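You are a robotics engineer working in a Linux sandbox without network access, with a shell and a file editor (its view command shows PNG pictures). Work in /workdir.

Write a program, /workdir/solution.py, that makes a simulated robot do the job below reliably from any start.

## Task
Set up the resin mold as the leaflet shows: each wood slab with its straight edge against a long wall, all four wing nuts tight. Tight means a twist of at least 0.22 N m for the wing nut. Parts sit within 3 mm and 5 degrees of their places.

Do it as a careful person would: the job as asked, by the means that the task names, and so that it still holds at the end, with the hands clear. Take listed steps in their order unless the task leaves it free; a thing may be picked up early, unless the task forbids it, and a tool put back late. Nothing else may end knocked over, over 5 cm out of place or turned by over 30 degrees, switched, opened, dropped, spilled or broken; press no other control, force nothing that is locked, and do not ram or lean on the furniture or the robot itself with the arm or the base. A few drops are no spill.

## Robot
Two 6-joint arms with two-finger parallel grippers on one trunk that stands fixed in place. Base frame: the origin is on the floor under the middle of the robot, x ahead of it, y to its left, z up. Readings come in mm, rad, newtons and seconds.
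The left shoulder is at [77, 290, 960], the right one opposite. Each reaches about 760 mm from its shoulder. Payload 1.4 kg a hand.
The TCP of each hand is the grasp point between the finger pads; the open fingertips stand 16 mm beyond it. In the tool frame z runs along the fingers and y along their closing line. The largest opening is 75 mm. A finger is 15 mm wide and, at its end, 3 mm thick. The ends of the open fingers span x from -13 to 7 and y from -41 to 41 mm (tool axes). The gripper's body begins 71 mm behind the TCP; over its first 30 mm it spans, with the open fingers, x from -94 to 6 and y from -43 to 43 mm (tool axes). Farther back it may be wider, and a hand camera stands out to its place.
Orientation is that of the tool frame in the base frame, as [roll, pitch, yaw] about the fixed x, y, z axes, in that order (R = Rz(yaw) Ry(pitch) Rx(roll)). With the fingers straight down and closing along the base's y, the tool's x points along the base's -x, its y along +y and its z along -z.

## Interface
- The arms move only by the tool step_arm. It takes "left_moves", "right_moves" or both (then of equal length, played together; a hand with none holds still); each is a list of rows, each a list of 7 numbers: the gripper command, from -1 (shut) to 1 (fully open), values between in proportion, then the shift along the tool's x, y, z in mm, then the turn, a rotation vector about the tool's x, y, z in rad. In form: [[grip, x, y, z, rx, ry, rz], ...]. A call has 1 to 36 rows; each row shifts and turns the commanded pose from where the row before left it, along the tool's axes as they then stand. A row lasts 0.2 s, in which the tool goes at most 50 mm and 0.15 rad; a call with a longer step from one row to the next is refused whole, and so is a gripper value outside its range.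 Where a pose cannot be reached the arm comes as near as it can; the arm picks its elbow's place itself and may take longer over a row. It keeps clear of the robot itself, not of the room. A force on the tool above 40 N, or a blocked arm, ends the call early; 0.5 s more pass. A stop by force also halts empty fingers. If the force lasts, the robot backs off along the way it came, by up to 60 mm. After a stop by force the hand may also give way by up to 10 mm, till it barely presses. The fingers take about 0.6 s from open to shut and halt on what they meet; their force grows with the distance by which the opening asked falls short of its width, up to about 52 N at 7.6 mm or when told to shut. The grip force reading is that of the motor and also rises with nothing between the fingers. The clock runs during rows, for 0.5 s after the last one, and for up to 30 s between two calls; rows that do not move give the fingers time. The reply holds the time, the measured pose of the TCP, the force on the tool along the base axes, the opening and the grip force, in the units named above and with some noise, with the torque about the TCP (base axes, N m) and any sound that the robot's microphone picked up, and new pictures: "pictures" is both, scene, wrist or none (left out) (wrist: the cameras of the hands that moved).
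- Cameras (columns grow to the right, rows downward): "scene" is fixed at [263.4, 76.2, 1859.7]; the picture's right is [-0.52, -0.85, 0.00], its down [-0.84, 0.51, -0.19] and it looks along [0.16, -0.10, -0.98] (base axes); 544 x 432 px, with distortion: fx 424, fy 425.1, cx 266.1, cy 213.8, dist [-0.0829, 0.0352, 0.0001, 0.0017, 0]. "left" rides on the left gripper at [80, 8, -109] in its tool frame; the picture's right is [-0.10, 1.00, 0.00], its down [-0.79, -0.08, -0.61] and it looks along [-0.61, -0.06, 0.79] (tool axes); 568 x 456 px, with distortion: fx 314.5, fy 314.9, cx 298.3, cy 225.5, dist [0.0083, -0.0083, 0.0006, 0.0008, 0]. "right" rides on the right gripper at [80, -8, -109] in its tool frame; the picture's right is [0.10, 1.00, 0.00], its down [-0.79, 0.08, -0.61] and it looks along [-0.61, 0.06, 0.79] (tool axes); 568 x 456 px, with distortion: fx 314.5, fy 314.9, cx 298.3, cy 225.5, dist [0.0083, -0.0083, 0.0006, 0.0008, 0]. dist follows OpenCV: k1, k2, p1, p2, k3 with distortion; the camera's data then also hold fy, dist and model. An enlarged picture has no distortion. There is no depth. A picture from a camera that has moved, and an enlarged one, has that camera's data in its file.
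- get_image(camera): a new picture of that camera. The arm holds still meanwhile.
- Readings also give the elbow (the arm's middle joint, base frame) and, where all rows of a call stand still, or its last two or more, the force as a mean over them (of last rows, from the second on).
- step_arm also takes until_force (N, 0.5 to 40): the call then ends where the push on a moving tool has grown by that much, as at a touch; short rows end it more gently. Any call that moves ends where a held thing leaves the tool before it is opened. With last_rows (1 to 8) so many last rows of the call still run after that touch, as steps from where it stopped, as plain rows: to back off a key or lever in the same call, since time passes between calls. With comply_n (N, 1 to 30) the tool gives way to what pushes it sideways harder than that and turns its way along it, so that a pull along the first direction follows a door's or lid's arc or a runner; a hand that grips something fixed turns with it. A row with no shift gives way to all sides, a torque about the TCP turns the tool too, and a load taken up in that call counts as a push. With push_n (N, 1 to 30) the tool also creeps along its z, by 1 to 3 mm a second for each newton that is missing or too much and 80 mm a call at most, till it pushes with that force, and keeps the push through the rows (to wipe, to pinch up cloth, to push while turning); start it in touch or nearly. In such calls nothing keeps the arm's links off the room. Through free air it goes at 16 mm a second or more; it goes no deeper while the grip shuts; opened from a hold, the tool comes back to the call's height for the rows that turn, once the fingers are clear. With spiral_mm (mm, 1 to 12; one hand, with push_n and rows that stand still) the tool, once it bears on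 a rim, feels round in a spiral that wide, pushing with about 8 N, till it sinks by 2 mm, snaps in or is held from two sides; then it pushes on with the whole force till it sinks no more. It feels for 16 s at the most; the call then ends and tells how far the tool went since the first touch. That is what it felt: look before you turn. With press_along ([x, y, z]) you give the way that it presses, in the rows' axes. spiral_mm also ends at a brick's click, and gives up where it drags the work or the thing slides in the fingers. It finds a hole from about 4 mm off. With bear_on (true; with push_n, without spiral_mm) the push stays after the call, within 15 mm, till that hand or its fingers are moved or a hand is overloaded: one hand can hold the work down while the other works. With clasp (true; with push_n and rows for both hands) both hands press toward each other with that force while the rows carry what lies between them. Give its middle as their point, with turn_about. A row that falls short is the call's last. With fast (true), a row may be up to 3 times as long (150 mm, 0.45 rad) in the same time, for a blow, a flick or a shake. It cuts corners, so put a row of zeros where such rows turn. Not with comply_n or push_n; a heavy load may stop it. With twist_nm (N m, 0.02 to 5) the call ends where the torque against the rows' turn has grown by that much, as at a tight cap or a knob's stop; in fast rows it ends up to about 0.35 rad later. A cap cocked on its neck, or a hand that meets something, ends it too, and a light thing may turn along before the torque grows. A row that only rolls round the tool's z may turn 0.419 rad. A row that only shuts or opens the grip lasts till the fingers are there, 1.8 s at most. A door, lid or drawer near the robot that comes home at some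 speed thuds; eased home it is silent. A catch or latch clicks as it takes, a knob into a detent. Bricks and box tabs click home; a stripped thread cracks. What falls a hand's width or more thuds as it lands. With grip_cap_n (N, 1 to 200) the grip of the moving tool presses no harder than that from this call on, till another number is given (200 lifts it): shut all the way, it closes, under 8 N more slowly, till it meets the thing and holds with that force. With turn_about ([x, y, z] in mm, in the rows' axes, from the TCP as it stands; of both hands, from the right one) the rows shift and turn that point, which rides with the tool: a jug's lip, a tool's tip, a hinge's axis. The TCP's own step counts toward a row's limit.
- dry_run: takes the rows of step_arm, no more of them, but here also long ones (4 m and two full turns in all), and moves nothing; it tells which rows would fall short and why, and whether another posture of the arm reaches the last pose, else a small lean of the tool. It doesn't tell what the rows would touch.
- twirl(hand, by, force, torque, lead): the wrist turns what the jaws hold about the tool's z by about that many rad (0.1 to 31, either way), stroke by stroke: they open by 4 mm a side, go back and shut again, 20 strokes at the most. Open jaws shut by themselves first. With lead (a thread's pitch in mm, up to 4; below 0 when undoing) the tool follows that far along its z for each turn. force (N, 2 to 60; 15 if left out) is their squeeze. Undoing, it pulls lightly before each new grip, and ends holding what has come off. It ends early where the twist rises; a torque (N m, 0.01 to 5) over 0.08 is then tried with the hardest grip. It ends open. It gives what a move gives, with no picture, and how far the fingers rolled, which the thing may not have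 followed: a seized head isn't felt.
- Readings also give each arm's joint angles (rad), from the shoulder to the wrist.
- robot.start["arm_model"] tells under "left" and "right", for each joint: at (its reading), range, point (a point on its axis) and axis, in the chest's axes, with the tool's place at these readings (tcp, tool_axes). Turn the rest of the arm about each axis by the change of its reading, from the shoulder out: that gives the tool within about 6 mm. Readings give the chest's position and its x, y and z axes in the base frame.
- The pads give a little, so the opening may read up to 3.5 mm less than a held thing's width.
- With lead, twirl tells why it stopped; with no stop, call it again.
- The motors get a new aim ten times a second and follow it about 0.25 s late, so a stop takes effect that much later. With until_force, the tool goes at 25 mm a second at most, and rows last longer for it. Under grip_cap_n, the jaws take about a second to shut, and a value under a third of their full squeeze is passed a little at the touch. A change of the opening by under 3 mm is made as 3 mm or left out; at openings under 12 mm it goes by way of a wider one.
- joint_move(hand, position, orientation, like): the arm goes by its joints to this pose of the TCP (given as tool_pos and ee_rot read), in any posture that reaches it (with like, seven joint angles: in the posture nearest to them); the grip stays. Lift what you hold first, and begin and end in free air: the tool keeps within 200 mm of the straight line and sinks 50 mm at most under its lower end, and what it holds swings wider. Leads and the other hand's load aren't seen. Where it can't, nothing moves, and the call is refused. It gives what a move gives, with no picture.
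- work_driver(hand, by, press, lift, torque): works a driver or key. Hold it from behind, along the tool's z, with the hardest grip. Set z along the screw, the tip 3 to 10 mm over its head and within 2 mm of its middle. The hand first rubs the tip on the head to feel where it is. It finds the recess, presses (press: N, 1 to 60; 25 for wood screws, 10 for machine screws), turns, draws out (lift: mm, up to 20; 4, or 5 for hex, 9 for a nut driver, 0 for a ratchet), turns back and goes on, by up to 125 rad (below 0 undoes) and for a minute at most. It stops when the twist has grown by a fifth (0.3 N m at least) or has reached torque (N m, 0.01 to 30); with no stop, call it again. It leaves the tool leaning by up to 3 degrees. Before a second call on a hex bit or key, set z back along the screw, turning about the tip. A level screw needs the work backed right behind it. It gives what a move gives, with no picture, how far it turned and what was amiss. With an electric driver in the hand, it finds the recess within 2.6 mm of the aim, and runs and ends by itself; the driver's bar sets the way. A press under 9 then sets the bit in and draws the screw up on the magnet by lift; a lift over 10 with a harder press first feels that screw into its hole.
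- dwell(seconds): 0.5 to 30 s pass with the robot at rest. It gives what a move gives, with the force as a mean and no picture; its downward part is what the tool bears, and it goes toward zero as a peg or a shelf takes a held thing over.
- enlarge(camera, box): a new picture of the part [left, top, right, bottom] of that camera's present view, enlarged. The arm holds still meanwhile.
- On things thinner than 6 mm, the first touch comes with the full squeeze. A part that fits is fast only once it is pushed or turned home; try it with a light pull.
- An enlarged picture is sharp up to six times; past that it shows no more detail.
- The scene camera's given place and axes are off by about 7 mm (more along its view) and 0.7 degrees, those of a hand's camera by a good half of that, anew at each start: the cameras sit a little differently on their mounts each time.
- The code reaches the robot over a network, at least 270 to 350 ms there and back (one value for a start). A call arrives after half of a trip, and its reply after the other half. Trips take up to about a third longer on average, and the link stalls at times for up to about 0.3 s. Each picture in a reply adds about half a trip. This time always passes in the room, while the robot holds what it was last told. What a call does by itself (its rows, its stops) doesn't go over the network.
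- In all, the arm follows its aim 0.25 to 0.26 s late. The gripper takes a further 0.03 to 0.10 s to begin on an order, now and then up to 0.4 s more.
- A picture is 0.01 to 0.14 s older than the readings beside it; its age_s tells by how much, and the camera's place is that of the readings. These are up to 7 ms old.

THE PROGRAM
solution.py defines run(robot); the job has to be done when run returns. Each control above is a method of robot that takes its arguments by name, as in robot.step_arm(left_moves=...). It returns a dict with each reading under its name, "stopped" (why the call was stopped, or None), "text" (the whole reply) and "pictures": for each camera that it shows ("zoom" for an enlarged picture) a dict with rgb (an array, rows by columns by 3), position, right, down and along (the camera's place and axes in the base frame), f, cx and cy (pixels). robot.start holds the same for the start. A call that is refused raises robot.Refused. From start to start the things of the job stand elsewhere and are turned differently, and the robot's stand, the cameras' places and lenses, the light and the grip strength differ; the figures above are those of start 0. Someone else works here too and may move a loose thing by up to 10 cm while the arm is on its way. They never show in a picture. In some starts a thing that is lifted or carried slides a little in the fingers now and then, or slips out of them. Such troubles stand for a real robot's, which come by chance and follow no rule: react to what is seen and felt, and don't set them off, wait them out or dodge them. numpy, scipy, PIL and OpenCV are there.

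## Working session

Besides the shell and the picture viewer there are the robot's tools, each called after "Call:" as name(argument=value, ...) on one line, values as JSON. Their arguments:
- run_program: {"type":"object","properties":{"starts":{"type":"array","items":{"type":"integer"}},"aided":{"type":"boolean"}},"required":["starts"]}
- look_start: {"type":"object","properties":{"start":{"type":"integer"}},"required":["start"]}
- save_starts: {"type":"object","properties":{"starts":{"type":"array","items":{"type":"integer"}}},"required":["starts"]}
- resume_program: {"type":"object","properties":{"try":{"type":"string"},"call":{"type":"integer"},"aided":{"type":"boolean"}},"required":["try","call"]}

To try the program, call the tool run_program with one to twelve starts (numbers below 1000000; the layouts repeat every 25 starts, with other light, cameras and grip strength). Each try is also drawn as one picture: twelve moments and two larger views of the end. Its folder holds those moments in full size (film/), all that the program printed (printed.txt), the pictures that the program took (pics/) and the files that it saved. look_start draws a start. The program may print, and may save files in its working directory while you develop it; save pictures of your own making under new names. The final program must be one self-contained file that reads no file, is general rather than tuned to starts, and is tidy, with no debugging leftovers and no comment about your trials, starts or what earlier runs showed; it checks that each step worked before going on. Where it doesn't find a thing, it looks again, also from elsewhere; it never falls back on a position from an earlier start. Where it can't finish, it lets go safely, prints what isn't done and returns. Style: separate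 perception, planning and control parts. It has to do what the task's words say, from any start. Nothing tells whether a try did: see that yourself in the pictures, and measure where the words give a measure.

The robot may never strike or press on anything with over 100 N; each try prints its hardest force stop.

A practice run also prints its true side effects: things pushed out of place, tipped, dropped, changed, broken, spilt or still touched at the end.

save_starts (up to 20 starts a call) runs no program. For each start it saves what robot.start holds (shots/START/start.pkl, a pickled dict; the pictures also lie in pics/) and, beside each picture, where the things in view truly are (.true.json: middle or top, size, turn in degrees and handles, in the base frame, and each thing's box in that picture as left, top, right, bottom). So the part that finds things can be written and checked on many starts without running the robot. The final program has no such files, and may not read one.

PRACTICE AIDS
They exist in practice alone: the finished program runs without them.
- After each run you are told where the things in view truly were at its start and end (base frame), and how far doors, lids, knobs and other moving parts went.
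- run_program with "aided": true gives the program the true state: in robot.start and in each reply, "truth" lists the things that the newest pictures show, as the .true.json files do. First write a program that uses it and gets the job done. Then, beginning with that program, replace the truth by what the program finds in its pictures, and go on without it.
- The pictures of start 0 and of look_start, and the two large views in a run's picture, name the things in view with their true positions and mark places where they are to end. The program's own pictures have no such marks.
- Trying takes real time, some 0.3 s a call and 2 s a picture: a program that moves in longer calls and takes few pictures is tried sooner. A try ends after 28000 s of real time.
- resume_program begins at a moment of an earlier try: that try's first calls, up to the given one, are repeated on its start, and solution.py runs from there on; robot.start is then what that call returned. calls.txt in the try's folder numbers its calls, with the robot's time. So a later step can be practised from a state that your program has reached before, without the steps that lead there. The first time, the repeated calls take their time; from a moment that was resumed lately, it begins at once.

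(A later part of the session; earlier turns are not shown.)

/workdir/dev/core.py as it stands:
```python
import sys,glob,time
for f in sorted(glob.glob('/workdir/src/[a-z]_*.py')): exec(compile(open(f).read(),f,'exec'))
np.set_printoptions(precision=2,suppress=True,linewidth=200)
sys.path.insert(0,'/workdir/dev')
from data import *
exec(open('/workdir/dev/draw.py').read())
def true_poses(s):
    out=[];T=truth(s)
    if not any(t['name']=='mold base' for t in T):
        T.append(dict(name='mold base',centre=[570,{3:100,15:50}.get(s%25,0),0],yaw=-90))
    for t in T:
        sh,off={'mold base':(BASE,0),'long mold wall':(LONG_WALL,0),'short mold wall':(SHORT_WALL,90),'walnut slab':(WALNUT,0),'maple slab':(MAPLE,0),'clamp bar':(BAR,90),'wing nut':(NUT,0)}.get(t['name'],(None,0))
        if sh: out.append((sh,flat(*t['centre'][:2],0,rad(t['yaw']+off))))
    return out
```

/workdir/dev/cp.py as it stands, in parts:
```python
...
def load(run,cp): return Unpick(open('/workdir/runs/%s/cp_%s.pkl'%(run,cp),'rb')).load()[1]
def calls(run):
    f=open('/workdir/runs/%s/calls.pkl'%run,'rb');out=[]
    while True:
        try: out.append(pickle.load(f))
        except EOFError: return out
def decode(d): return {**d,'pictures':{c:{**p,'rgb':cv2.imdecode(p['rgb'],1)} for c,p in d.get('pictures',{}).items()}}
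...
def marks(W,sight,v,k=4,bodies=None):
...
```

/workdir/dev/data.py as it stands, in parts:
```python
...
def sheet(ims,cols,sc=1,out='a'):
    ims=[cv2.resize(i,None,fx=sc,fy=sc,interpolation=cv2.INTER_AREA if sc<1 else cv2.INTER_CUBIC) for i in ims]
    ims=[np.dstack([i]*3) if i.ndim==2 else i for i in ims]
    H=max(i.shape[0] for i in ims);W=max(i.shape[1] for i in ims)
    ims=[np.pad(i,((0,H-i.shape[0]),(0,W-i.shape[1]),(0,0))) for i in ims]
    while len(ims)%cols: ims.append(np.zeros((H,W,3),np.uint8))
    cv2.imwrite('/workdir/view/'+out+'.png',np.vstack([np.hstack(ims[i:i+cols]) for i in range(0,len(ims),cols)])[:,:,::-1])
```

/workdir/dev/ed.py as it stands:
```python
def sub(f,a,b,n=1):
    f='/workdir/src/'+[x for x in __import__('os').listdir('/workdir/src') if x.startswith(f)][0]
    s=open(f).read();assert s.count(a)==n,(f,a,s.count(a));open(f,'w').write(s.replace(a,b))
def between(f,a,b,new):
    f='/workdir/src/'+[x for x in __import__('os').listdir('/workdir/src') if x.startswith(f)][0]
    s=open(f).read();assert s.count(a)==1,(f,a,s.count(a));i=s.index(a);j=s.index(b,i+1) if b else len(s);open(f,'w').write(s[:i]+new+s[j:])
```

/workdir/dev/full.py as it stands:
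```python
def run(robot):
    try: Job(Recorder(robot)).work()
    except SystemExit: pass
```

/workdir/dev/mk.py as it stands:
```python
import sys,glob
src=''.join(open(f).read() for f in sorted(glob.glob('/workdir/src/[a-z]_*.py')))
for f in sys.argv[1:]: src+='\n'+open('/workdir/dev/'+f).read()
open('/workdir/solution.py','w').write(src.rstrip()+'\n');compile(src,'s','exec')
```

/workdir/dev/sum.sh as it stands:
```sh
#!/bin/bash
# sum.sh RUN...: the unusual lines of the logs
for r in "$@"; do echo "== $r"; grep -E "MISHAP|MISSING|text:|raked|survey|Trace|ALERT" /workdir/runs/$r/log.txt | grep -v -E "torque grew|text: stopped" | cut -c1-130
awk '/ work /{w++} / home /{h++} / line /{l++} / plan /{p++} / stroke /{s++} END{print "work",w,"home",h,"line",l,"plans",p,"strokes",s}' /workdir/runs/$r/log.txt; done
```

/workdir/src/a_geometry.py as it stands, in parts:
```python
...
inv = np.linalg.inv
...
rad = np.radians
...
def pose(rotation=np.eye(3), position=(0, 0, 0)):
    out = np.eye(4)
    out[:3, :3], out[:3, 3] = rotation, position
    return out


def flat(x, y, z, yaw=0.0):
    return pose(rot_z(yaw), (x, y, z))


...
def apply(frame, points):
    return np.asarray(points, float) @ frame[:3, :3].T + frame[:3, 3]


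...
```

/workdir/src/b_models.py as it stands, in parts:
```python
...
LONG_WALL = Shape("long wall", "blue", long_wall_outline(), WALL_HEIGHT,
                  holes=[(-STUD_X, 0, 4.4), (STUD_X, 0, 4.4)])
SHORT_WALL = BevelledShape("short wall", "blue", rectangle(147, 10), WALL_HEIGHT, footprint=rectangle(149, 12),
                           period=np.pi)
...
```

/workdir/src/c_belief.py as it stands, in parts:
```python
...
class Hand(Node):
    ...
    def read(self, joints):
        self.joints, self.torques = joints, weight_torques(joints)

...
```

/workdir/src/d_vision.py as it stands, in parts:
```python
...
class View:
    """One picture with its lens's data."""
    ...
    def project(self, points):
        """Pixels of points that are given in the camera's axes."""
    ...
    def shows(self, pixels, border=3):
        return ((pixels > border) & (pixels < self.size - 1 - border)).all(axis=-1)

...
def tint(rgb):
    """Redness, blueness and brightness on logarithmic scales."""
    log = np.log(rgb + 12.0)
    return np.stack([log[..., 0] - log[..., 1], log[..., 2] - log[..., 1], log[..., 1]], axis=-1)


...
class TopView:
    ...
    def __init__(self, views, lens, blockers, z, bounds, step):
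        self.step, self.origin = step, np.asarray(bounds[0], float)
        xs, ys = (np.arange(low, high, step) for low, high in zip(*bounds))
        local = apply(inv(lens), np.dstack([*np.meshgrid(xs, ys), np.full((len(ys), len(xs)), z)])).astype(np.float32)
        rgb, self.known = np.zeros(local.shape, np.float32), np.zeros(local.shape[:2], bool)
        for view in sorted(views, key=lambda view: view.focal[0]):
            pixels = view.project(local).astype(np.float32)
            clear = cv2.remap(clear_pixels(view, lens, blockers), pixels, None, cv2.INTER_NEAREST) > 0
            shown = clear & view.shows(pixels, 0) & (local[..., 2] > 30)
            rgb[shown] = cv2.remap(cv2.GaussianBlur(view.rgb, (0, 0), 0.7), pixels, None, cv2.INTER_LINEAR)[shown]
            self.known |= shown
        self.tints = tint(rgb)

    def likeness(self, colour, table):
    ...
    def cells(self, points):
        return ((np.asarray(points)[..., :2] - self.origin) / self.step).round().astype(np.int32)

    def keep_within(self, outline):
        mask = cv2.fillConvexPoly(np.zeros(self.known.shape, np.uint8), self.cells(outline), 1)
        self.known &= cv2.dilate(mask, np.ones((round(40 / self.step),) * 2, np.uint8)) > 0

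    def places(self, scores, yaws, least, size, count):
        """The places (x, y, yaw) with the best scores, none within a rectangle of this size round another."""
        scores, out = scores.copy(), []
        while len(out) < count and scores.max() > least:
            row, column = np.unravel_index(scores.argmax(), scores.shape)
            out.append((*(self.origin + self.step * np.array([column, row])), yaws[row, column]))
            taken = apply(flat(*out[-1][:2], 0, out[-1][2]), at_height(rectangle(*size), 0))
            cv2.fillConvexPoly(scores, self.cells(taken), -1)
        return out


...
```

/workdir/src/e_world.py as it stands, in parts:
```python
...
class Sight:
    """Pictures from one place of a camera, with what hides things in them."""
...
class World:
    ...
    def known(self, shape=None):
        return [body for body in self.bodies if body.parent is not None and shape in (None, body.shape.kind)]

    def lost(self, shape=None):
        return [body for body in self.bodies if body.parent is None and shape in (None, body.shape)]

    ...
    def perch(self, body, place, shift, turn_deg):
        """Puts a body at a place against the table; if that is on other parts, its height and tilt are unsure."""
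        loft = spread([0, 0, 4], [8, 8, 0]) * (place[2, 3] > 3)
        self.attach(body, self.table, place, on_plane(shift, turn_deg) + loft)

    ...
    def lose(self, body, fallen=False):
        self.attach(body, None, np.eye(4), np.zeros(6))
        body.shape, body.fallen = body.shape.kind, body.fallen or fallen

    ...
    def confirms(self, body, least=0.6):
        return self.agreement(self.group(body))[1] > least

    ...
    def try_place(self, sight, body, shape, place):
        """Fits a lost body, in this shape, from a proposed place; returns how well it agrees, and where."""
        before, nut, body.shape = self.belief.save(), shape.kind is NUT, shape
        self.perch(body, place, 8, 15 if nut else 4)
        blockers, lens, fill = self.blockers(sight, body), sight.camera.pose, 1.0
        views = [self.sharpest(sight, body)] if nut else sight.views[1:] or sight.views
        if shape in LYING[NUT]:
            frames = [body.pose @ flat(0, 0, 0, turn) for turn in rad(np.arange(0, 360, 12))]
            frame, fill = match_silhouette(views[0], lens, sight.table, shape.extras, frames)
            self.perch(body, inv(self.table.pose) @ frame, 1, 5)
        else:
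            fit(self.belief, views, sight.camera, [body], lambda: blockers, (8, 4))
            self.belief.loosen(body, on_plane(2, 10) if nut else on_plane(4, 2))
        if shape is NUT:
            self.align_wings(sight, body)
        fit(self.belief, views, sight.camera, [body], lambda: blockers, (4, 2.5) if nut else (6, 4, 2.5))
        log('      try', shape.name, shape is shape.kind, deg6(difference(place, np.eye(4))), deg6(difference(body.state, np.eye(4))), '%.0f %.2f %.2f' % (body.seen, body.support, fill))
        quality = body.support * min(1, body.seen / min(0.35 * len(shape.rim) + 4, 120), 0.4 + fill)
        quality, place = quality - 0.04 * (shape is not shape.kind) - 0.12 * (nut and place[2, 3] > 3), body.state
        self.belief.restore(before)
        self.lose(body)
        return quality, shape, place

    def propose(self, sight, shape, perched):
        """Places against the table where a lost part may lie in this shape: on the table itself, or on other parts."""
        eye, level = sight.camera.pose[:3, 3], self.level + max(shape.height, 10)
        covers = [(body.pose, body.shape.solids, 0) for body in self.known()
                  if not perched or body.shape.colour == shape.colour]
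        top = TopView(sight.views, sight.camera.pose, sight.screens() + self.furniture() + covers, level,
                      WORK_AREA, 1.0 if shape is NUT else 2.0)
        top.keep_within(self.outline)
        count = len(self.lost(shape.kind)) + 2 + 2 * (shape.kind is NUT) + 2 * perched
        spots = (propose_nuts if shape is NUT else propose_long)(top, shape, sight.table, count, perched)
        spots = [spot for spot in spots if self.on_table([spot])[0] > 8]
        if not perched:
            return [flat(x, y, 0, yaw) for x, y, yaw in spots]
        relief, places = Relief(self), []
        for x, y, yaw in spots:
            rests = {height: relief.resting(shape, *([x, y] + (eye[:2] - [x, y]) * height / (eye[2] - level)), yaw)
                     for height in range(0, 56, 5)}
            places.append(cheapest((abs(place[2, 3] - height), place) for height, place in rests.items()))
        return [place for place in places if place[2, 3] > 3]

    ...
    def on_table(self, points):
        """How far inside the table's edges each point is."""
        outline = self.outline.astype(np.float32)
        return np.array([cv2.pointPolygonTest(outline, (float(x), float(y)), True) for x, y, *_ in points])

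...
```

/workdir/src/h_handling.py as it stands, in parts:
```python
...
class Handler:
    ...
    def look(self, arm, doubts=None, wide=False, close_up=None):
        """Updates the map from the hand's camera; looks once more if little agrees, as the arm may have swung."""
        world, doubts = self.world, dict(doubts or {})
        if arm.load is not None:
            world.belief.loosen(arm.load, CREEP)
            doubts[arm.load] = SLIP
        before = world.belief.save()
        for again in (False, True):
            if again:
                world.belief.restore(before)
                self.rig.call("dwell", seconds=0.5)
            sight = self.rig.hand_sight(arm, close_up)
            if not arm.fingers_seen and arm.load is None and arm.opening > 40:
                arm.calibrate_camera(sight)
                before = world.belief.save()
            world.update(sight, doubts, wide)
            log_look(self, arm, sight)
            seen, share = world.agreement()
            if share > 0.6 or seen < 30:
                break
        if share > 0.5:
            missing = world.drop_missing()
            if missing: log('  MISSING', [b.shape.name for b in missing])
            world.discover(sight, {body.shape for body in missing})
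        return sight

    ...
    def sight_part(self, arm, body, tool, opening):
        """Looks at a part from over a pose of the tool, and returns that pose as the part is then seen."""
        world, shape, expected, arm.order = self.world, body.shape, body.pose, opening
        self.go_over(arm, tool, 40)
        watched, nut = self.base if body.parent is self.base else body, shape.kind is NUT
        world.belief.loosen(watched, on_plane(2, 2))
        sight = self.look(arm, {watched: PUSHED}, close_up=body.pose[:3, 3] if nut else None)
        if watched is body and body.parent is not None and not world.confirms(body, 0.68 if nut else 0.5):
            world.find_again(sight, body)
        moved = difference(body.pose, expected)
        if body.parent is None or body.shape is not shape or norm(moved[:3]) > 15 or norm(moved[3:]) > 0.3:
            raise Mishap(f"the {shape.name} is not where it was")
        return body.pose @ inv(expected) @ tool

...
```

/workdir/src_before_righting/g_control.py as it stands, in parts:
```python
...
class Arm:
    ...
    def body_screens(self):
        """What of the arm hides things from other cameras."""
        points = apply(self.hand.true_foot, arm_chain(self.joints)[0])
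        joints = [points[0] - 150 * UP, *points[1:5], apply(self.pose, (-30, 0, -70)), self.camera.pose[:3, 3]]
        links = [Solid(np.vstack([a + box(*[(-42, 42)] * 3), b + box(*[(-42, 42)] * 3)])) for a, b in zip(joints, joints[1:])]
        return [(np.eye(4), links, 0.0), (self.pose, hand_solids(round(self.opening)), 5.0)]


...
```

View /workdir/view/a.png

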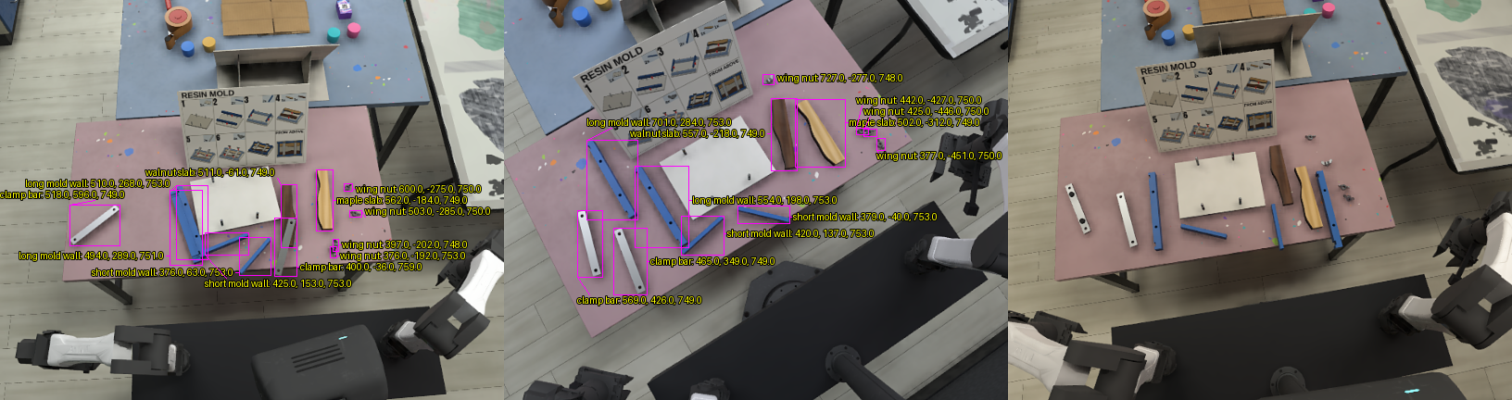

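```bash
cd /workdir && grep -E "^ (48|49|5[0-7]) " runs/029_start0/log.txt | grep -v -E "try.* 0\.[0-4][0-9] 1.00" | cut -c1-140 | head -24; grep -E "^ 89 +try long" runs/030_start3/log.txt | head -4 | cut -c1-140;  grep -E "^ 4[4-9] " runs/030_start3/log.txt | grep -v -E "try.* 0\.[0-5][0-9] [01]\...$" | cut -c1-140 | head; ls runs/029_start0/ov runs/030_start3/ov | tr '\n' ' '
```

```text
 48       try short wall True [386. -16.   0.   0.   0.  45.] [385.4 -15.   -0.   -0.   -0.   44.9] 96 0.79 1.00
 48       try short wall True [398. -24.   0.   0.   0.  63.] [395.3 -23.   -0.   -0.   -0.   60.7] 96 0.51 1.00
 48       try short wall True [374.  -8.   0.   0.   0.  60.] [376.   -7.4   0.   -0.   -0.   58.2] 97 0.60 1.00
 48       try short wall True [462.2  64.1  11.9   3.6  -8.6  44.9] [465.4  61.1  11.5  -5.2 -14.1  45.7] 100 0.57 1.00
 48       try short wall False [386. -16.   0.   0.   0.  48.] [381.6 -11.7   0.    0.   -0.   45. ] 104 0.83 1.00
 48    found short wall False 0.79 [381.6 -11.7   0.    0.   -0.   45. ] False
 48 survey lost []
 48 checkpoint s48
 48 plan short wall right True 1.0 [374.2  -3.8] [380.   0.]
 49    look r 321 0.80 sho 131 0.51
 49 MISHAP the short wall is not where it was
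 52 checkpoint s52
 52 plan short wall right True 1.0 [404.7  -8.1] [380.   0.]
 53    look r 430 0.83 sho 184 0.63
 56   lower [ 1.2 -0.5  1.  -0.1  0.1 -0.1]
 57   shut 11.3 26.0
 57 MISHAP the fingers did not close on the short wall
 89       try long wall True [ 450. -240.    0.    0.    0.    0.] [ 454.8 -239.6    0.    -0.     0.     0.4] 198 0.71 1.00
 89       try long wall True [ 450. -240.    0.    0.    0.  180.] [ 454.8 -239.6    0.    -0.    -0.  -179.6] 198 0.71 1.00
 89       try long wall True [ 626. -216.    0.    0.    0.   12.] [ 619.  -220.5   -0.     0.    -0.     9.5] 184 0.08 1.00
 89       try long wall True [ 626. -216.    0.   -0.   -0. -168.] [ 619.3 -220.7   -0.     0.     0.  -170.3] 184 0.08 1.00
 44       try short wall True [400. -64.   0.   0.   0.   0.] [399.2 -63.9  -0.    0.    0.    0.3] 95 0.94 1.00
 44       try short wall False [402. -64.   0.   0.   0.   0.] [403.9 -58.9  -0.   -0.    0.    0.3] 109 0.73 1.00
 44    found short wall True 0.94 [399.2 -63.9  -0.    0.    0.    0.3] False
 44 survey lost []
 44 checkpoint s44
 44 checkpoint s44
 44 plan wing nut right True 2.6 [ 531.7 -289.4] [ 564. -315.]
 46    look r 1119 0.90 
 49   lower [ 1.3  0.1  0.5 -0.2  0.1 -0.3]
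runs/029_start0/ov: 009.jpg 010.jpg 011.jpg 012.jpg 013.jpg 015.jpg 016.jpg 017.jpg 018.jpg 019.jpg 021.jpg 027.jpg 028.jpg 037.jpg 042.jpg 049.jpg 053.jpg 067.jpg 073.jpg 074.jpg 083.jpg 088.jpg 095.jpg 099.jpg 100.jpg 105.jpg  runs/030_start3/ov: 008.jpg 009.jpg 010.jpg 011.jpg 012.jpg 014.jpg 015.jpg 016.jpg 017.jpg 018.jpg 020.jpg 024.jpg 025.jpg 034.jpg 039.jpg 046.jpg 063.jpg 069.jpg 070.jpg 079.jpg 084.jpg 
```

```bash
cd /workdir && cat dev/mon.py; cat > /tmp/g3.py <<'EOF'
exec(open('/workdir/dev/cp.py').read())
def log(*a): pass
def sight_at(J,C,n):
    i=n
    while C[i][0]=='enlarge': i-=1
    screens=[s for a in J.arms for s in a.body_screens()]
    return Sight(J.rig.scene_camera,[View(list(decode(C[k][2])['pictures'].values())[0]) for k in range(i,n+1)],lambda:list(screens))
ims=[]
for run,cp,n,sh,P in (('029_start0','s48',48,SHORT_WALL,flat(385.4,-15,0,rad(44.9))),('030_start3','s89',89,LONG_WALL,flat(454.8,-239.6,0,0))):
    J=load(run,cp);W=J.world;s=sight_at(J,calls(run),n)
    b=(W.lost(sh) or [b for b in W.known(sh) if b.shape is not sh])[0];W.lose(b);W.perch(b,P,1,1)
    for v in s.views[1:]:
        p=v.project(apply(inv(s.camera.pose),b.pose[:3,3]));k=2
        if v.shows(p,-60): ims.append(cv2.getRectSubPix(marks(W,s,v,k,[b]),(500,700),tuple(map(float,p*k))))
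sheet(ims,4,.7,'a')
EOF
python /tmp/g3.py; python - <<'EOF'
import cv2,numpy as np
a=cv2.imread('/workdir/view/a.png');b=cv2.imread('/workdir/runs/030_start3/ov/046.jpg')[:,1136:];c=cv2.imread('/workdir/runs/029_start0/ov/053.jpg')
b=cv2.resize(np.hstack([b,c]),(1400,562));a=np.pad(a,((0,0),(0,max(0,1400-a.shape[1])),(0,0)))[:,:1400]
cv2.imwrite('/workdir/view/a.png',np.vstack([a,b]))
EOF
```

```text
import sys,cv2,numpy as np
# mon.py out cols scale files...
out,cols,sc=sys.argv[1],int(sys.argv[2]),float(sys.argv[3])
ims=[]
for f in sys.argv[4:]:
    im=cv2.imread(f); im=cv2.resize(im,None,fx=sc,fy=sc,interpolation=cv2.INTER_AREA if sc<1 else cv2.INTER_CUBIC)
    cv2.putText(im,f.split('/')[-1][:-4],(4,14),0,0.45,(0,255,255),1); ims.append(im)
H=max(i.shape[0] for i in ims);W=max(i.shape[1] for i in ims)
ims=[np.pad(i,((0,H-i.shape[0]),(0,W-i.shape[1]),(0,0))) for i in ims]
while len(ims)%cols: ims.append(np.zeros((H,W,3),np.uint8))
cv2.imwrite('/workdir/view/'+out+'.png',np.vstack([np.hstack(ims[i:i+cols]) for i in range(0,len(ims),cols)]))
```

View /workdir/view/a.png

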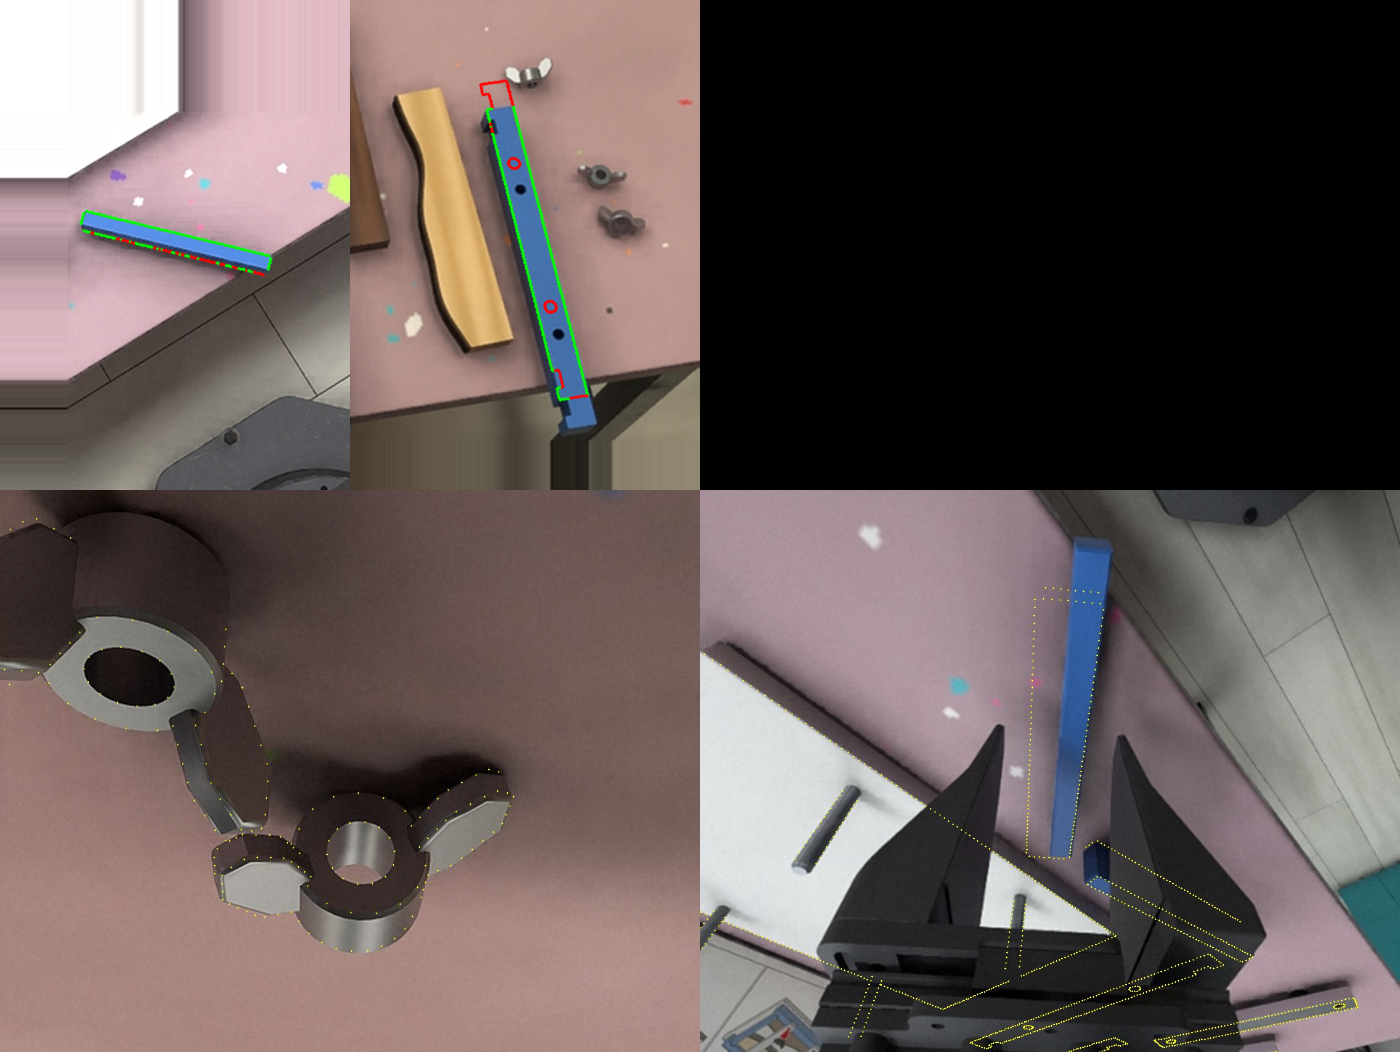

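```bash
cd /workdir && python - <<'EOF'
exec(open('dev/ed.py').read())
between('d_','    def keep_within(self','        while len(out) < count','''    def keep_within(self, outline):
        """Lets only places be proposed that are well inside the outline."""
        mask = cv2.fillConvexPoly(np.zeros(self.known.shape, np.uint8), self.cells(outline), 1)
        self.allowed = cv2.erode(mask, np.ones((round(16 / self.step),) * 2, np.uint8))

    def places(self, scores, yaws, least, size, count):
        """The places (x, y, yaw) with the best scores, none within a rectangle of this size round another."""
        scores, out = scores * self.allowed, []
''')
sub('d_','''        self.tints = tint(rgb)
''','''        self.tints, self.allowed = tint(rgb), 1
''')
sub('e_','''        spots = [spot for spot in spots if self.on_table([spot])[0] > 8]
''','')
sub('e_','''        quality, place = quality - 0.04 * (shape is not shape.kind) - 0.12 * (nut and place[2, 3] > 3), body.state
''','''        unlikely = place[2, 3] > 3 if nut else shape is not shape.kind
        quality, place = quality - 0.11 * unlikely, body.state
''')
sub('h_','''        if watched is body and body.parent is not None and not world.confirms(body, 0.68 if nut else 0.5):
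''','''        least = 0.75 if body.fallen else 0.68 if nut else 0.5
        if watched is body and body.parent is not None and not world.confirms(body, least):
''')
sub('h_','''        if share > 0.5:
            missing''','''        if share > 0.5 and arm.load is None:
            missing''')
EOF
python dev/mk.py dbg.py full.py; cp -r src src_031
```

```text
(no output)
```

Call:
run_program(starts=[37,38,41,50,52,55,65,71])

```text
start 37: the program ran to its end; ended at 1387 s after 466 calls; force stops 0; side effects: none; picture: runs/031_start37/film.png
truly, at the start (base frame, mm): long mold wall middle [560.0, 338.0, 753.0], turned -2.0 degrees; short mold wall middle [378.0, 234.0, 753.0], turned -154.0 degrees; walnut slab middle [554.0, -55.0, 749.0], turned -5.0 degrees; clamp bar middle [574.0, 505.0, 749.0], turned 87.0 degrees; long mold wall middle [531.0, 404.0, 753.0], turned -172.0 degrees; short mold wall middle [385.0, 47.0, 753.0], turned 6.0 degrees; maple slab middle [500.0, -156.0, 749.0], turned 3.0 degrees; clamp bar middle [554.0, 592.0, 749.0], turned 108.0 degrees; wing nut middle [412.0, -330.0, 750.0], turned -178.0 degrees; wing nut middle [473.0, -235.0, 750.0], turned -64.0 degrees; wing nut middle [672.0, -317.0, 750.0], turned 65.0 degrees; wing nut middle [776.0, -189.0, 750.0], turned -18.0 degrees; mold base middle [570.0, 150.0, 772.0], turned -90.0 degrees
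truly, at the end (base frame, mm): long mold wall middle [485.0, 150.0, 768.0], turned -92.0 degrees; short mold wall middle [569.0, 264.0, 768.0], turned 88.0 degrees; walnut slab middle [520.0, 149.0, 764.0], turned -92.0 degrees; clamp bar middle [568.0, 207.0, 782.0], turned 88.0 degrees; long mold wall middle [648.0, 145.0, 768.0], turned 88.0 degrees; short mold wall middle [562.0, 31.0, 768.0], turned -92.0 degrees; maple slab middle [613.0, 146.0, 764.0], turned 88.0 degrees; clamp bar middle [565.0, 88.0, 782.0], turned 88.0 degrees; wing nut middle [483.0, 90.0, 801.0], turned -140.0 degrees; wing nut middle [487.0, 210.0, 801.0], turned -113.0 degrees; wing nut middle [649.0, 205.0, 801.0], turned 59.0 degrees; wing nut middle [645.0, 85.0, 801.0], turned 42.0 degrees

start 38: the program ran to its end; ended at 1562 s after 557 calls; force stops 0; side effects: none; picture: runs/031_start38/film.png
truly, at the start (base frame, mm): long mold wall middle [498.0, 396.0, 753.0], turned -5.0 degrees; short mold wall middle [372.0, 280.0, 753.0], turned 7.0 degrees; walnut slab middle [527.0, -14.0, 749.0], turned -1.0 degrees; clamp bar middle [407.0, 540.0, 749.0], turned 91.0 degrees; long mold wall middle [533.0, 471.0, 753.0], turned 3.0 degrees; short mold wall middle [382.0, 54.0, 753.0], turned 4.0 degrees; maple slab middle [544.0, -100.0, 749.0], turned 4.0 degrees; clamp bar middle [468.0, 600.0, 749.0], turned 79.0 degrees; wing nut middle [358.0, -194.0, 750.0], turned 20.0 degrees; wing nut middle [508.0, -201.0, 750.0], turned 116.0 degrees; wing nut middle [494.0, -291.0, 750.0], turned -34.0 degrees; wing nut middle [570.0, -256.0, 750.0], turned -116.0 degrees; mold base middle [520.0, 200.0, 772.0], turned -90.0 degrees; mold leaflet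 middle [755.0, 178.0, 873.0], turned -91.0 degrees
truly, at the end (base frame, mm): long mold wall middle [428.0, 206.0, 768.0], turned -95.0 degrees; short mold wall middle [517.0, 315.0, 768.0], turned -94.0 degrees; walnut slab middle [462.0, 201.0, 764.0], turned -95.0 degrees; clamp bar middle [515.0, 259.0, 782.0], turned 85.0 degrees; long mold wall middle [590.0, 193.0, 768.0], turned 85.0 degrees; short mold wall middle [498.0, 83.0, 768.0], turned -95.0 degrees; maple slab middle [555.0, 195.0, 764.0], turned 85.0 degrees; clamp bar middle [503.0, 139.0, 782.0], turned 85.0 degrees; wing nut middle [433.0, 265.0, 801.0], turned 39.0 degrees; wing nut middle [423.0, 146.0, 801.0], turned 17.0 degrees; wing nut middle [595.0, 252.0, 801.0], turned 44.0 degrees; wing nut middle [585.0, 132.0, 801.0], turned -153.0 degrees

start 41: the program ran to its end; ended at 1479 s after 533 calls; force stops 0; side effects: none; picture: runs/031_start41/film.png
truly, at the start (base frame, mm): long mold wall middle [554.0, 198.0, 753.0], turned -2.0 degrees; short mold wall middle [374.0, 88.0, 753.0], turned 10.0 degrees; walnut slab middle [536.0, -198.0, 749.0], turned 3.0 degrees; clamp bar middle [556.0, 315.0, 749.0], turned -90.0 degrees; long mold wall middle [526.0, 264.0, 753.0], turned 0.0 degrees; short mold wall middle [400.0, -128.0, 753.0], turned -3.0 degrees; maple slab middle [478.0, -305.0, 749.0], turned -15.0 degrees; clamp bar middle [672.0, 430.0, 749.0], turned -148.0 degrees; wing nut middle [417.0, -479.0, 750.0], turned -152.0 degrees; wing nut middle [521.0, -431.0, 750.0], turned -105.0 degrees; wing nut middle [687.0, -356.0, 750.0], turned 21.0 degrees; wing nut middle [751.0, -314.0, 750.0], turned -135.0 degrees; mold base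 middle [570.0, 0.0, 772.0], turned -90.0 degrees
truly, at the end (base frame, mm): long mold wall middle [505.0, 295.0, 768.0], turned 90.0 degrees; short mold wall middle [422.0, 411.0, 768.0], turned -90.0 degrees; walnut slab middle [377.0, 293.0, 764.0], turned -90.0 degrees; clamp bar middle [423.0, 357.0, 782.0], turned -90.0 degrees; long mold wall middle [342.0, 295.0, 768.0], turned -90.0 degrees; short mold wall middle [425.0, 179.0, 768.0], turned 90.0 degrees; maple slab middle [470.0, 294.0, 764.0], turned 90.0 degrees; clamp bar middle [423.0, 235.0, 782.0], turned -90.0 degrees; wing nut middle [342.0, 356.0, 801.0], turned -112.0 degrees; wing nut middle [410.0, -162.0, 748.0], turned -150.0 degrees; wing nut middle [342.0, 236.0, 801.0], turned 42.0 degrees; wing nut middle [751.0, -314.0, 750.0], turned -135.0 degrees; mold base middle [423.0, 296.0, 772.0], turned -90.0 degrees
Not done: a wing nut, a wing nut, putting the mold back

start 50: the program ran to its end; ended at 1412 s after 489 calls; force stops 0; side effects: none; picture: runs/031_start50/film.png
truly, at the start (base frame, mm): long mold wall middle [564.0, 175.0, 753.0], turned 1.0 degrees; short mold wall middle [365.0, 108.0, 753.0], turned 4.0 degrees; walnut slab middle [578.0, -194.0, 749.0], turned -5.0 degrees; clamp bar middle [507.0, 347.0, 749.0], turned 84.0 degrees; long mold wall middle [618.0, 266.0, 753.0], turned 1.0 degrees; short mold wall middle [414.0, -144.0, 753.0], turned -11.0 degrees; maple slab middle [502.0, -312.0, 749.0], turned -2.0 degrees; clamp bar middle [569.0, 426.0, 749.0], turned -103.0 degrees; wing nut middle [392.0, -433.0, 750.0], turned -129.0 degrees; wing nut middle [446.0, -442.0, 750.0], turned 84.0 degrees; wing nut middle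 [490.0, -385.0, 750.0], turned 96.0 degrees; wing nut middle [709.0, -273.0, 750.0], turned 104.0 degrees; mold base middle [570.0, 0.0, 772.0], turned -90.0 degrees
truly, at the end (base frame, mm): long mold wall middle [484.0, 7.0, 768.0], turned -93.0 degrees; short mold wall middle [572.0, 118.0, 768.0], turned 87.0 degrees; walnut slab middle [519.0, 4.0, 764.0], turned -93.0 degrees; clamp bar middle [569.0, 64.0, 782.0], turned 87.0 degrees; long mold wall middle [647.0, -2.0, 768.0], turned 87.0 degrees; short mold wall middle [558.0, -113.0, 768.0], turned -93.0 degrees; maple slab middle [612.0, 0.0, 764.0], turned 87.0 degrees; clamp bar middle [562.0, -58.0, 782.0], turned -93.0 degrees; wing nut middle [481.0, -52.0, 801.0], turned -146.0 degrees; wing nut middle [649.0, 58.0, 801.0], turned 56.0 degrees; wing nut middle [488.0, 67.0, 801.0], turned 57.0 degrees; wing nut middle [643.0, -61.0, 801.0], turned 40.0 degrees

start 52: the program ran to its end; ended at 1396 s after 482 calls; force stops 0; side effects: none; picture: runs/031_start52/film.png
truly, at the start (base frame, mm): long mold wall middle [520.0, 285.0, 753.0], turned -4.0 degrees; short mold wall middle [395.0, 167.0, 753.0], turned -141.0 degrees; walnut slab middle [559.0, -103.0, 749.0], turned 2.0 degrees; clamp bar middle [591.0, 407.0, 749.0], turned 99.0 degrees; long mold wall middle [540.0, 344.0, 753.0], turned -4.0 degrees; short mold wall middle [412.0, 1.0, 753.0], turned 3.0 degrees; maple slab middle [489.0, -178.0, 749.0], turned 3.0 degrees; clamp bar middle [671.0, 533.0, 749.0], turned 51.0 degrees; wing nut middle [443.0, -273.0, 750.0], turned 85.0 degrees; wing nut middle [549.0, -246.0, 750.0], turned 160.0 degrees; wing nut middle [511.0, -355.0, 750.0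], turned -36.0 degrees; wing nut middle [570.0, -330.0, 750.0], turned 92.0 degrees
truly, at the end (base frame, mm): long mold wall middle [482.0, 103.0, 768.0], turned -95.0 degrees; short mold wall middle [573.0, 211.0, 768.0], turned -95.0 degrees; walnut slab middle [517.0, 100.0, 764.0], turned -95.0 degrees; clamp bar middle [569.0, 157.0, 782.0], turned 85.0 degrees; long mold wall middle [644.0, 88.0, 768.0], turned 85.0 degrees; short mold wall middle [551.0, -20.0, 768.0], turned -96.0 degrees; maple slab middle [610.0, 91.0, 764.0], turned 85.0 degrees; clamp bar middle [557.0, 36.0, 782.0], turned 84.0 degrees; wing nut middle [488.0, 164.0, 801.0], turned 63.0 degrees; wing nut middle [477.0, 44.0, 801.0], turned -145.0 degrees; wing nut middle [649.0, 148.0, 801.0], turned 56.0 degrees; wing nut middle [638.0, 29.0, 801.0], turned 40.0 degrees

start 55: the program ran to its end; ended at 1444 s after 483 calls; force stops 0; side effects: none; picture: runs/031_start55/film.png
truly, at the start (base frame, mm): long mold wall middle [527.0, 362.0, 753.0], turned 0.0 degrees; short mold wall middle [417.0, 248.0, 753.0], turned 12.0 degrees; walnut slab middle [510.0, -50.0, 749.0], turned 172.0 degrees; clamp bar middle [541.0, 466.0, 749.0], turned -92.0 degrees; long mold wall middle [513.0, 414.0, 753.0], turned 2.0 degrees; short mold wall middle [432.0, 81.0, 753.0], turned -4.0 degrees; maple slab middle [562.0, -184.0, 749.0], turned -3.0 degrees; clamp bar middle [518.0, 597.0, 749.0], turned 37.0 degrees; wing nut middle [393.0, -197.0, 750.0], turned 13.0 degrees; wing nut middle [546.0, -284.0, 750.0], turned -96.0 degrees; wing nut middle [463.0, -272.0, 750.0], turned 141.0 degrees; wing nut middle [600.0, -275.0, 750.0], turned -52.0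 degrees; mold base middle [570.0, 150.0, 772.0], turned -90.0 degrees
truly, at the end (base frame, mm): long mold wall middle [639.0, 146.0, 768.0], turned 86.0 degrees; short mold wall middle [565.0, 268.0, 768.0], turned -94.0 degrees; walnut slab middle [511.0, 155.0, 764.0], turned -94.0 degrees; clamp bar middle [561.0, 212.0, 782.0], turned -94.0 degrees; long mold wall middle [476.0, 158.0, 768.0], turned -94.0 degrees; short mold wall middle [548.0, 37.0, 768.0], turned -95.0 degrees; maple slab middle [604.0, 148.0, 764.0], turned 86.0 degrees; clamp bar middle [553.0, 94.0, 782.0], turned -94.0 degrees; wing nut middle [481.0, 219.0, 801.0], turned 63.0 degrees; wing nut middle [642.0, 207.0, 801.0], turned -113.0 degrees; wing nut middle [472.0, 99.0, 801.0], turned -141.0 degrees; wing nut middle [634.0, 87.0, 801.0], turned 53.0 degrees

start 65: the program ran to its end; ended at 1642 s after 567 calls; force stops 0; side effects: none; picture: runs/031_start65/film.png
truly, at the start (base frame, mm): long mold wall middle [555.0, 245.0, 753.0], turned -1.0 degrees; short mold wall middle [379.0, 129.0, 753.0], turned 151.0 degrees; walnut slab middle [562.0, -168.0, 749.0], turned -2.0 degrees; clamp bar middle [526.0, 381.0, 749.0], turned 83.0 degrees; long mold wall middle [550.0, 308.0, 753.0], turned 0.0 degrees; short mold wall middle [371.0, -89.0, 753.0], turned -164.0 degrees; maple slab middle [552.0, -251.0, 749.0], turned 1.0 degrees; clamp bar middle [664.0, 495.0, 749.0], turned -102.0 degrees; wing nut middle [381.0, -411.0, 750.0], turned -91.0 degrees; wing nut middle [404.0, -331.0, 750.0], turned -75.0 degrees; wing nut middle [545.0, -332.0, 750.0], turned 171.0 degrees; wing nut middle [565.0, -439.0, 750.0], turned -55.0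 degrees
truly, at the end (base frame, mm): long mold wall middle [638.0, 52.0, 768.0], turned 86.0 degrees; short mold wall middle [563.0, 173.0, 768.0], turned 86.0 degrees; walnut slab middle [510.0, 58.0, 764.0], turned -94.0 degrees; clamp bar middle [561.0, 118.0, 782.0], turned 86.0 degrees; long mold wall middle [475.0, 62.0, 768.0], turned -94.0 degrees; short mold wall middle [548.0, -59.0, 768.0], turned 86.0 degrees; maple slab middle [603.0, 52.0, 764.0], turned 86.0 degrees; clamp bar middle [553.0, -3.0, 782.0], turned -94.0 degrees; wing nut middle [472.0, 3.0, 801.0], turned -141.0 degrees; wing nut middle [480.0, 123.0, 801.0], turned -117.0 degrees; wing nut middle [641.0, 112.0, 801.0], turned -111.0 degrees; wing nut middle [633.0, -7.0, 801.0], turned 53.0 degrees

start 71: the program ran to its end; ended at 1567 s after 573 calls; force stops 0; side effects: none; picture: runs/031_start71/film.png
truly, at the start (base frame, mm): long mold wall middle [441.0, 406.0, 753.0], turned -2.0 degrees; short mold wall middle [274.0, 337.0, 753.0], turned -1.0 degrees; walnut slab middle [383.0, -36.0, 749.0], turned 9.0 degrees; clamp bar middle [368.0, 497.0, 749.0], turned -87.0 degrees; long mold wall middle [455.0, 447.0, 753.0], turned 0.0 degrees; short mold wall middle [311.0, 99.0, 753.0], turned -158.0 degrees; maple slab middle [392.0, -127.0, 749.0], turned -5.0 degrees; clamp bar middle [452.0, 633.0, 749.0], turned 59.0 degrees; wing nut middle [314.0, -275.0, 750.0], turned 5.0 degrees; wing nut middle [373.0, -260.0, 750.0], turned -111.0 degrees; wing nut middle [527.0, -239.0, 750.0], turned 47.0 degrees; wing nut middle [561.0, -84.0, 750.0], turned -103.0 degrees; mold base middle [470.0, 200.0, 772.0], turned -90.0 degrees; mold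 leaflet middle [714.0, 222.0, 873.0], turned -90.0 degrees
truly, at the end (base frame, mm): long mold wall middle [539.0, 193.0, 768.0], turned 86.0 degrees; short mold wall middle [466.0, 316.0, 768.0], turned -94.0 degrees; walnut slab middle [411.0, 202.0, 764.0], turned -95.0 degrees; clamp bar middle [462.0, 259.0, 782.0], turned -94.0 degrees; long mold wall middle [376.0, 206.0, 768.0], turned -94.0 degrees; short mold wall middle [448.0, 84.0, 768.0], turned 86.0 degrees; maple slab middle [505.0, 196.0, 764.0], turned 86.0 degrees; clamp bar middle [453.0, 139.0, 782.0], turned -95.0 degrees; wing nut middle [382.0, 266.0, 801.0], turned 45.0 degrees; wing nut middle [372.0, 146.0, 801.0], turned -163.0 degrees; wing nut middle [543.0, 253.0, 801.0], turned 44.0 degrees; wing nut middle [534.0, 133.0, 801.0], turned -152.0 degrees
```

```bash
cd /workdir; bash dev/sum.sh $(ls runs | grep ^031) | cut -c1-120 | uniq -f1 | head -120
```

```text
== 031_start37
  8 survey lost []
work 22 home 8 line 20 plans 19 strokes 52
== 031_start38
  8 survey lost []
125 MISHAP the short wall did not go in
work 41 home 8 line 35 plans 21 strokes 52
== 031_start41
  9 survey lost ['walnut slab']
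143 MISHAP the right arm was stopped: stopped in row 5 (right hand): the held thing left the tool; the commanded pose is
146 MISHAP the walnut slab slipped from the fingers
146   ALERT dropped walnut slab [ 464.5 -464.6  761.1]
155 survey lost ['walnut slab']
238   raked [-107.   -68.1    0. ] 0.8
351 MISHAP the right arm was stopped: stopped in row 15 (right hand): the held thing left the tool; the commanded pose i
351   ALERT dropped wing nut [ 392.  -136.8  769.9]
360 survey lost ['wing nut']
365 survey lost []
431 MISHAP the wing nut is not where it was
440 survey lost []
445 MISHAP the wing nut is not where it was
454 survey lost []
459 MISHAP the wing nut is not where it was
468 survey lost []
473 MISHAP the wing nut is not where it was
482 survey lost []
487 MISHAP the wing nut is not where it was
496 survey lost []
501 MISHAP the wing nut is not where it was
510 survey lost []
515 MISHAP the wing nut is not where it was
524 survey lost []
529 MISHAP the wing nut is not where it was
work 24 home 11 line 20 plans 26 strokes 26
== 031_start50
  6 survey lost []
work 12 home 8 line 30 plans 20 strokes 52
== 031_start52
  7 survey lost []
181 MISHAP the clamp bar is not where it was
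191   raked [-82.2 -98.1   0. ] 1.0
work 15 home 8 line 19 plans 19 strokes 52
== 031_start55
  7 survey lost []
178   raked [-102.9  -76.7    0. ] 0.9
278 MISHAP the wing nut is not where it was
work 17 home 8 line 20 plans 20 strokes 52
== 031_start65
  7 survey lost []
163 MISHAP the maple slab is not where it was
429 MISHAP the right arm was stopped: stopped in row 19 (right hand): the held thing left the tool; the commanded pose i
429   ALERT dropped wing nut [373.1 -10.4 773.7]
437 survey lost []
501 MISHAP the left arm was stopped: stopped in row 10 (left hand): the arm was blocked; the commanded pose is now the m
work 15 home 8 line 25 plans 22 strokes 52
== 031_start71
  9 survey lost []
496 MISHAP the base did not get to its place
work 30 home 8 line 23 plans 17 strokes 52
```

```bash
cd /workdir && sed -n '/^13[0-9] plan/,/^175/p' runs/031_start41/log.txt | grep -v -E "try.* 0\.[0-5][0-9] [01]\...$" | cut -c1-140 | head -40; echo ...; sed -n '/^351/,/^446/p' runs/031_start41/log.txt | grep -v -E "try.* 0\.[0-6][0-9] [01]\...$|stroke|twist|nut seen|look . [0-9]+ (0.9|1.0)" | cut -c1-140 | head -50
```

```text
138 plan walnut slab right True 0.5 [ 461.8 -465.1] [386.7  -5.3]
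139    look r 365 0.96 
141   lower [-0.3  0.4 -0.6  0.1  0.3  0.1]
142   shut 47.4 48.4
143    text: stopped in row 5 (right hand): the held thing left the tool; the commanded pose is now the measured one
143 MISHAP the right arm was stopped: stopped in row 5 (right hand): the held thing left the tool; the commanded pose is now the measured on
146 MISHAP the walnut slab slipped from the fingers
146   ALERT dropped walnut slab [ 464.5 -464.6  761.1]
155       try walnut slab True [ 460. -460.    0.    0.    0.   90.] [ 458.3 -463.8    0.     0.    -0.    88. ] 132 0.70 1.00
155       try wing nut True [ 374. -409.    0.    0.    0.    0.] [ 374.1 -409.7    0.    -0.     0.    25.6] 62 0.91 1.00
155       try wing nut True [ 360. -407.    0.    0.    0.    0.] [ 361.  -406.5   -0.    -0.    -0.    82.2] 56 0.63 1.00
155    found wing nut True 0.91 [ 374.1 -409.7    0.    -0.     0.    25.6] False
155 survey lost ['walnut slab']
160       try walnut slab True [ 460. -460.    0.    0.    0.   90.] [ 458.2 -463.8    0.     0.    -0.    88. ] 132 0.68 1.00
160       try walnut slab True [ 460. -460.    0.    0.    0.  -90.] [ 461.  -463.8    0.    -0.    -0.   -90. ] 121 0.63 1.00
160 survey lost ['walnut slab']
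161    look l 629 0.97 
162    look l 516 0.99 
163    look l 204 0.98 
164    look l 0 0.00 
165    look l 199 0.97 
166    look l 338 0.95 
167    look l 10 1.00 
168    look l 0 0.00 
170    look r 705 0.97 
171    look r 583 0.95 
171       try walnut slab True [ 460. -398.    0.    0.    0.   90.] [ 460.1 -400.2    0.    -0.    -0.    88.1] 152 0.66 1.00
171       try walnut slab True [ 458.1 -414.9   10.4    4.3   -4.6   86.9] [ 453.7 -429.5   10.1    7.3    9.9   86.6] 172 0.62 1.00
171    found walnut slab True 0.66 [ 460.1 -400.2    0.    -0.    -0.    88.1] True
172    look r 328 0.89 
172       try walnut slab True [ 460. -464.    0.    0.    0.   90.] [ 458.5 -463.6   -0.     0.     0.    87.9] 188 0.88 1.00
172    found walnut slab True 0.88 [ 458.5 -463.6   -0.     0.     0.    87.9] False
172 plan walnut slab right True 0.4 [ 458.5 -463.6] [386.3  -5.4]
173    look r 517 0.94 
175   lower [ 0.5  1.   0.2 -0.1  0.1  0.3]
...
351    text: stopped in row 15 (right hand): the held thing left the tool; the commanded pose is now the measured one
351 MISHAP the right arm was stopped: stopped in row 15 (right hand): the held thing left the tool; the commanded pose is now the measured o
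351   ALERT dropped wing nut [ 392.  -136.8  769.9]
360       try wing nut False [437.2 382.6  15.3   0.    0.  165. ] [438.  403.7  15.7  -1.2   0.7 -86.5] 18 0.79 0.02
360       try wing nut False [417.5 254.4  15.3   0.    0.   90. ] [394.2 256.2  15.4  -0.3   0.2  18.5] 9 0.90 0.02
360       try wing nut False [ 406. -170.    0.    0.    0.  120.] [ 405.2 -164.8    0.     0.    -0.   131.2] 78 0.72 0.53
360       try wing nut False [417.5 254.4  15.3   0.    0.   90. ] [394.9 256.7  15.2   0.4  -0.5  17.8] 8 0.71 0.02
360       try wing nut False [ 406. -170.    0.    0.    0.  120.] [ 404.7 -165.9   -0.    -0.     0.   107.4] 79 0.71 0.48
360 survey lost ['wing nut']
365       try wing nut False [ 406. -170.    0.    0.    0.  105.] [ 404.6 -164.9    0.    -0.    -0.   103.8] 80 0.73 0.52
365       try wing nut False [437.2 197.2  15.2   0.    0.    0. ] [434.5 176.4  14.8  -0.6   0.3  97. ] 24 0.70 0.03
365       try wing nut False [ 406. -170.    0.    0.    0.  105.] [ 405.4 -165.6   -0.     0.    -0.   126.5] 79 0.85 0.55
365       try wing nut False [ 414. -184.    0.    0.    0.    0.] [ 406.  -167.2   -0.    -0.     0.   120.1] 79 0.74 0.44
365       try wing nut False [417.5 252.5  15.2   0.    0.   90. ] [396.3 253.3  15.2  -0.5   0.3  18.1] 6 0.92 0.02
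365    found wing nut False 0.81 [ 405.4 -165.6   -0.     0.    -0.   126.5] False
365 survey lost []
365 plan wing nut right False 7.2 [ 680.8 -362.6] [420. -65.]
367    look r 613 0.68 win 251 0.54
370   lower [ 1.5 -0.3 -0.   0.  -0.2  0.2]
371   shut 3.0 17.8
372    look r 0 0.00 
372   held [-0.5  0.   1.1  0.  -0.2  0. ]
373    look r 275 0.63 mol 52 0.48 win 90 0.40
375   down [-0.1  0.4  1.4  0.4 -0.6  0.3]
378    look r 356 0.68 mol 73 0.69 win 123 0.48
378       try wing nut True [425.9 -58.3   0.   -0.   -0.   69.1] [425.9 -56.5   0.   -0.   -0.   69.5] 117 0.78 1.00
378       try wing nut True [425.9 -52.3   0.   -0.   -0.   69.1] [428.4 -49.3   0.   -0.   -0.   69.2] 110 0.93 1.00
378       try wing nut True [425.9 -55.3   0.   -0.   -0.   69.1] [428.4 -49.4   0.   -0.   -0.   69.2] 110 0.93 1.00
378       try wing nut True [428.9 -52.3   0.   -0.   -0.   69.1] [428.4 -49.3   0.   -0.   -0.   69.2] 110 0.93 1.00
378       try wing nut True [429. -50.   0.   0.   0.   0.] [428.4 -49.2   0.    0.   -0.   69.2] 111 0.93 1.00
378    found wing nut True 0.93 [428.4 -49.2   0.    0.   -0.   69.2] False
378 plan wing nut left True 0.0 [428.4 -49.1] [340.9 229.6]
381    look l 408 0.83 
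384   lower [ 2.2 -1.1  1.6 -0.2 -0.4 -0.2]
385   shut 16.8 17.8
386    look l 207 0.79 wal 5 0.52
386   held [ 0.   0.1 -1.8  0.  -0.3 -0.1]
388   line [-1.4  1.9 -3.2  0.1  0.2 -0. ]
389   line [-0.8  0.1 -1.   0.1  0.3 -0.1]
390   work [ 1.1  0.2 -6.4  0.1 -0.4  0.6]
419    text: stopped in row 5 (left hand): the torque grew by the amount asked; the commanded pose is now the measured one
425    look l 1487 0.82 cla 33 0.69 win 87 0.69 win 292 0.40
425 checkpoint 13
425 STEP 13 a wing nut
425 plan wing nut right False 11.4 [ 745.6 -321.5] [420. -65.]
428    look r 389 0.43 win 389 0.43
431    look r 389 0.41 win 389 0.41
431 MISHAP the wing nut is not where it was
440       try wing nut True [ 746. -321.    0.    0.    0.    0.] [ 745.7 -321.5   -0.    -0.     0.    44. ] 59 0.88 1.00
440    found wing nut True 0.88 [ 745.7 -321.5   -0.    -0.     0.    44. ] False
```

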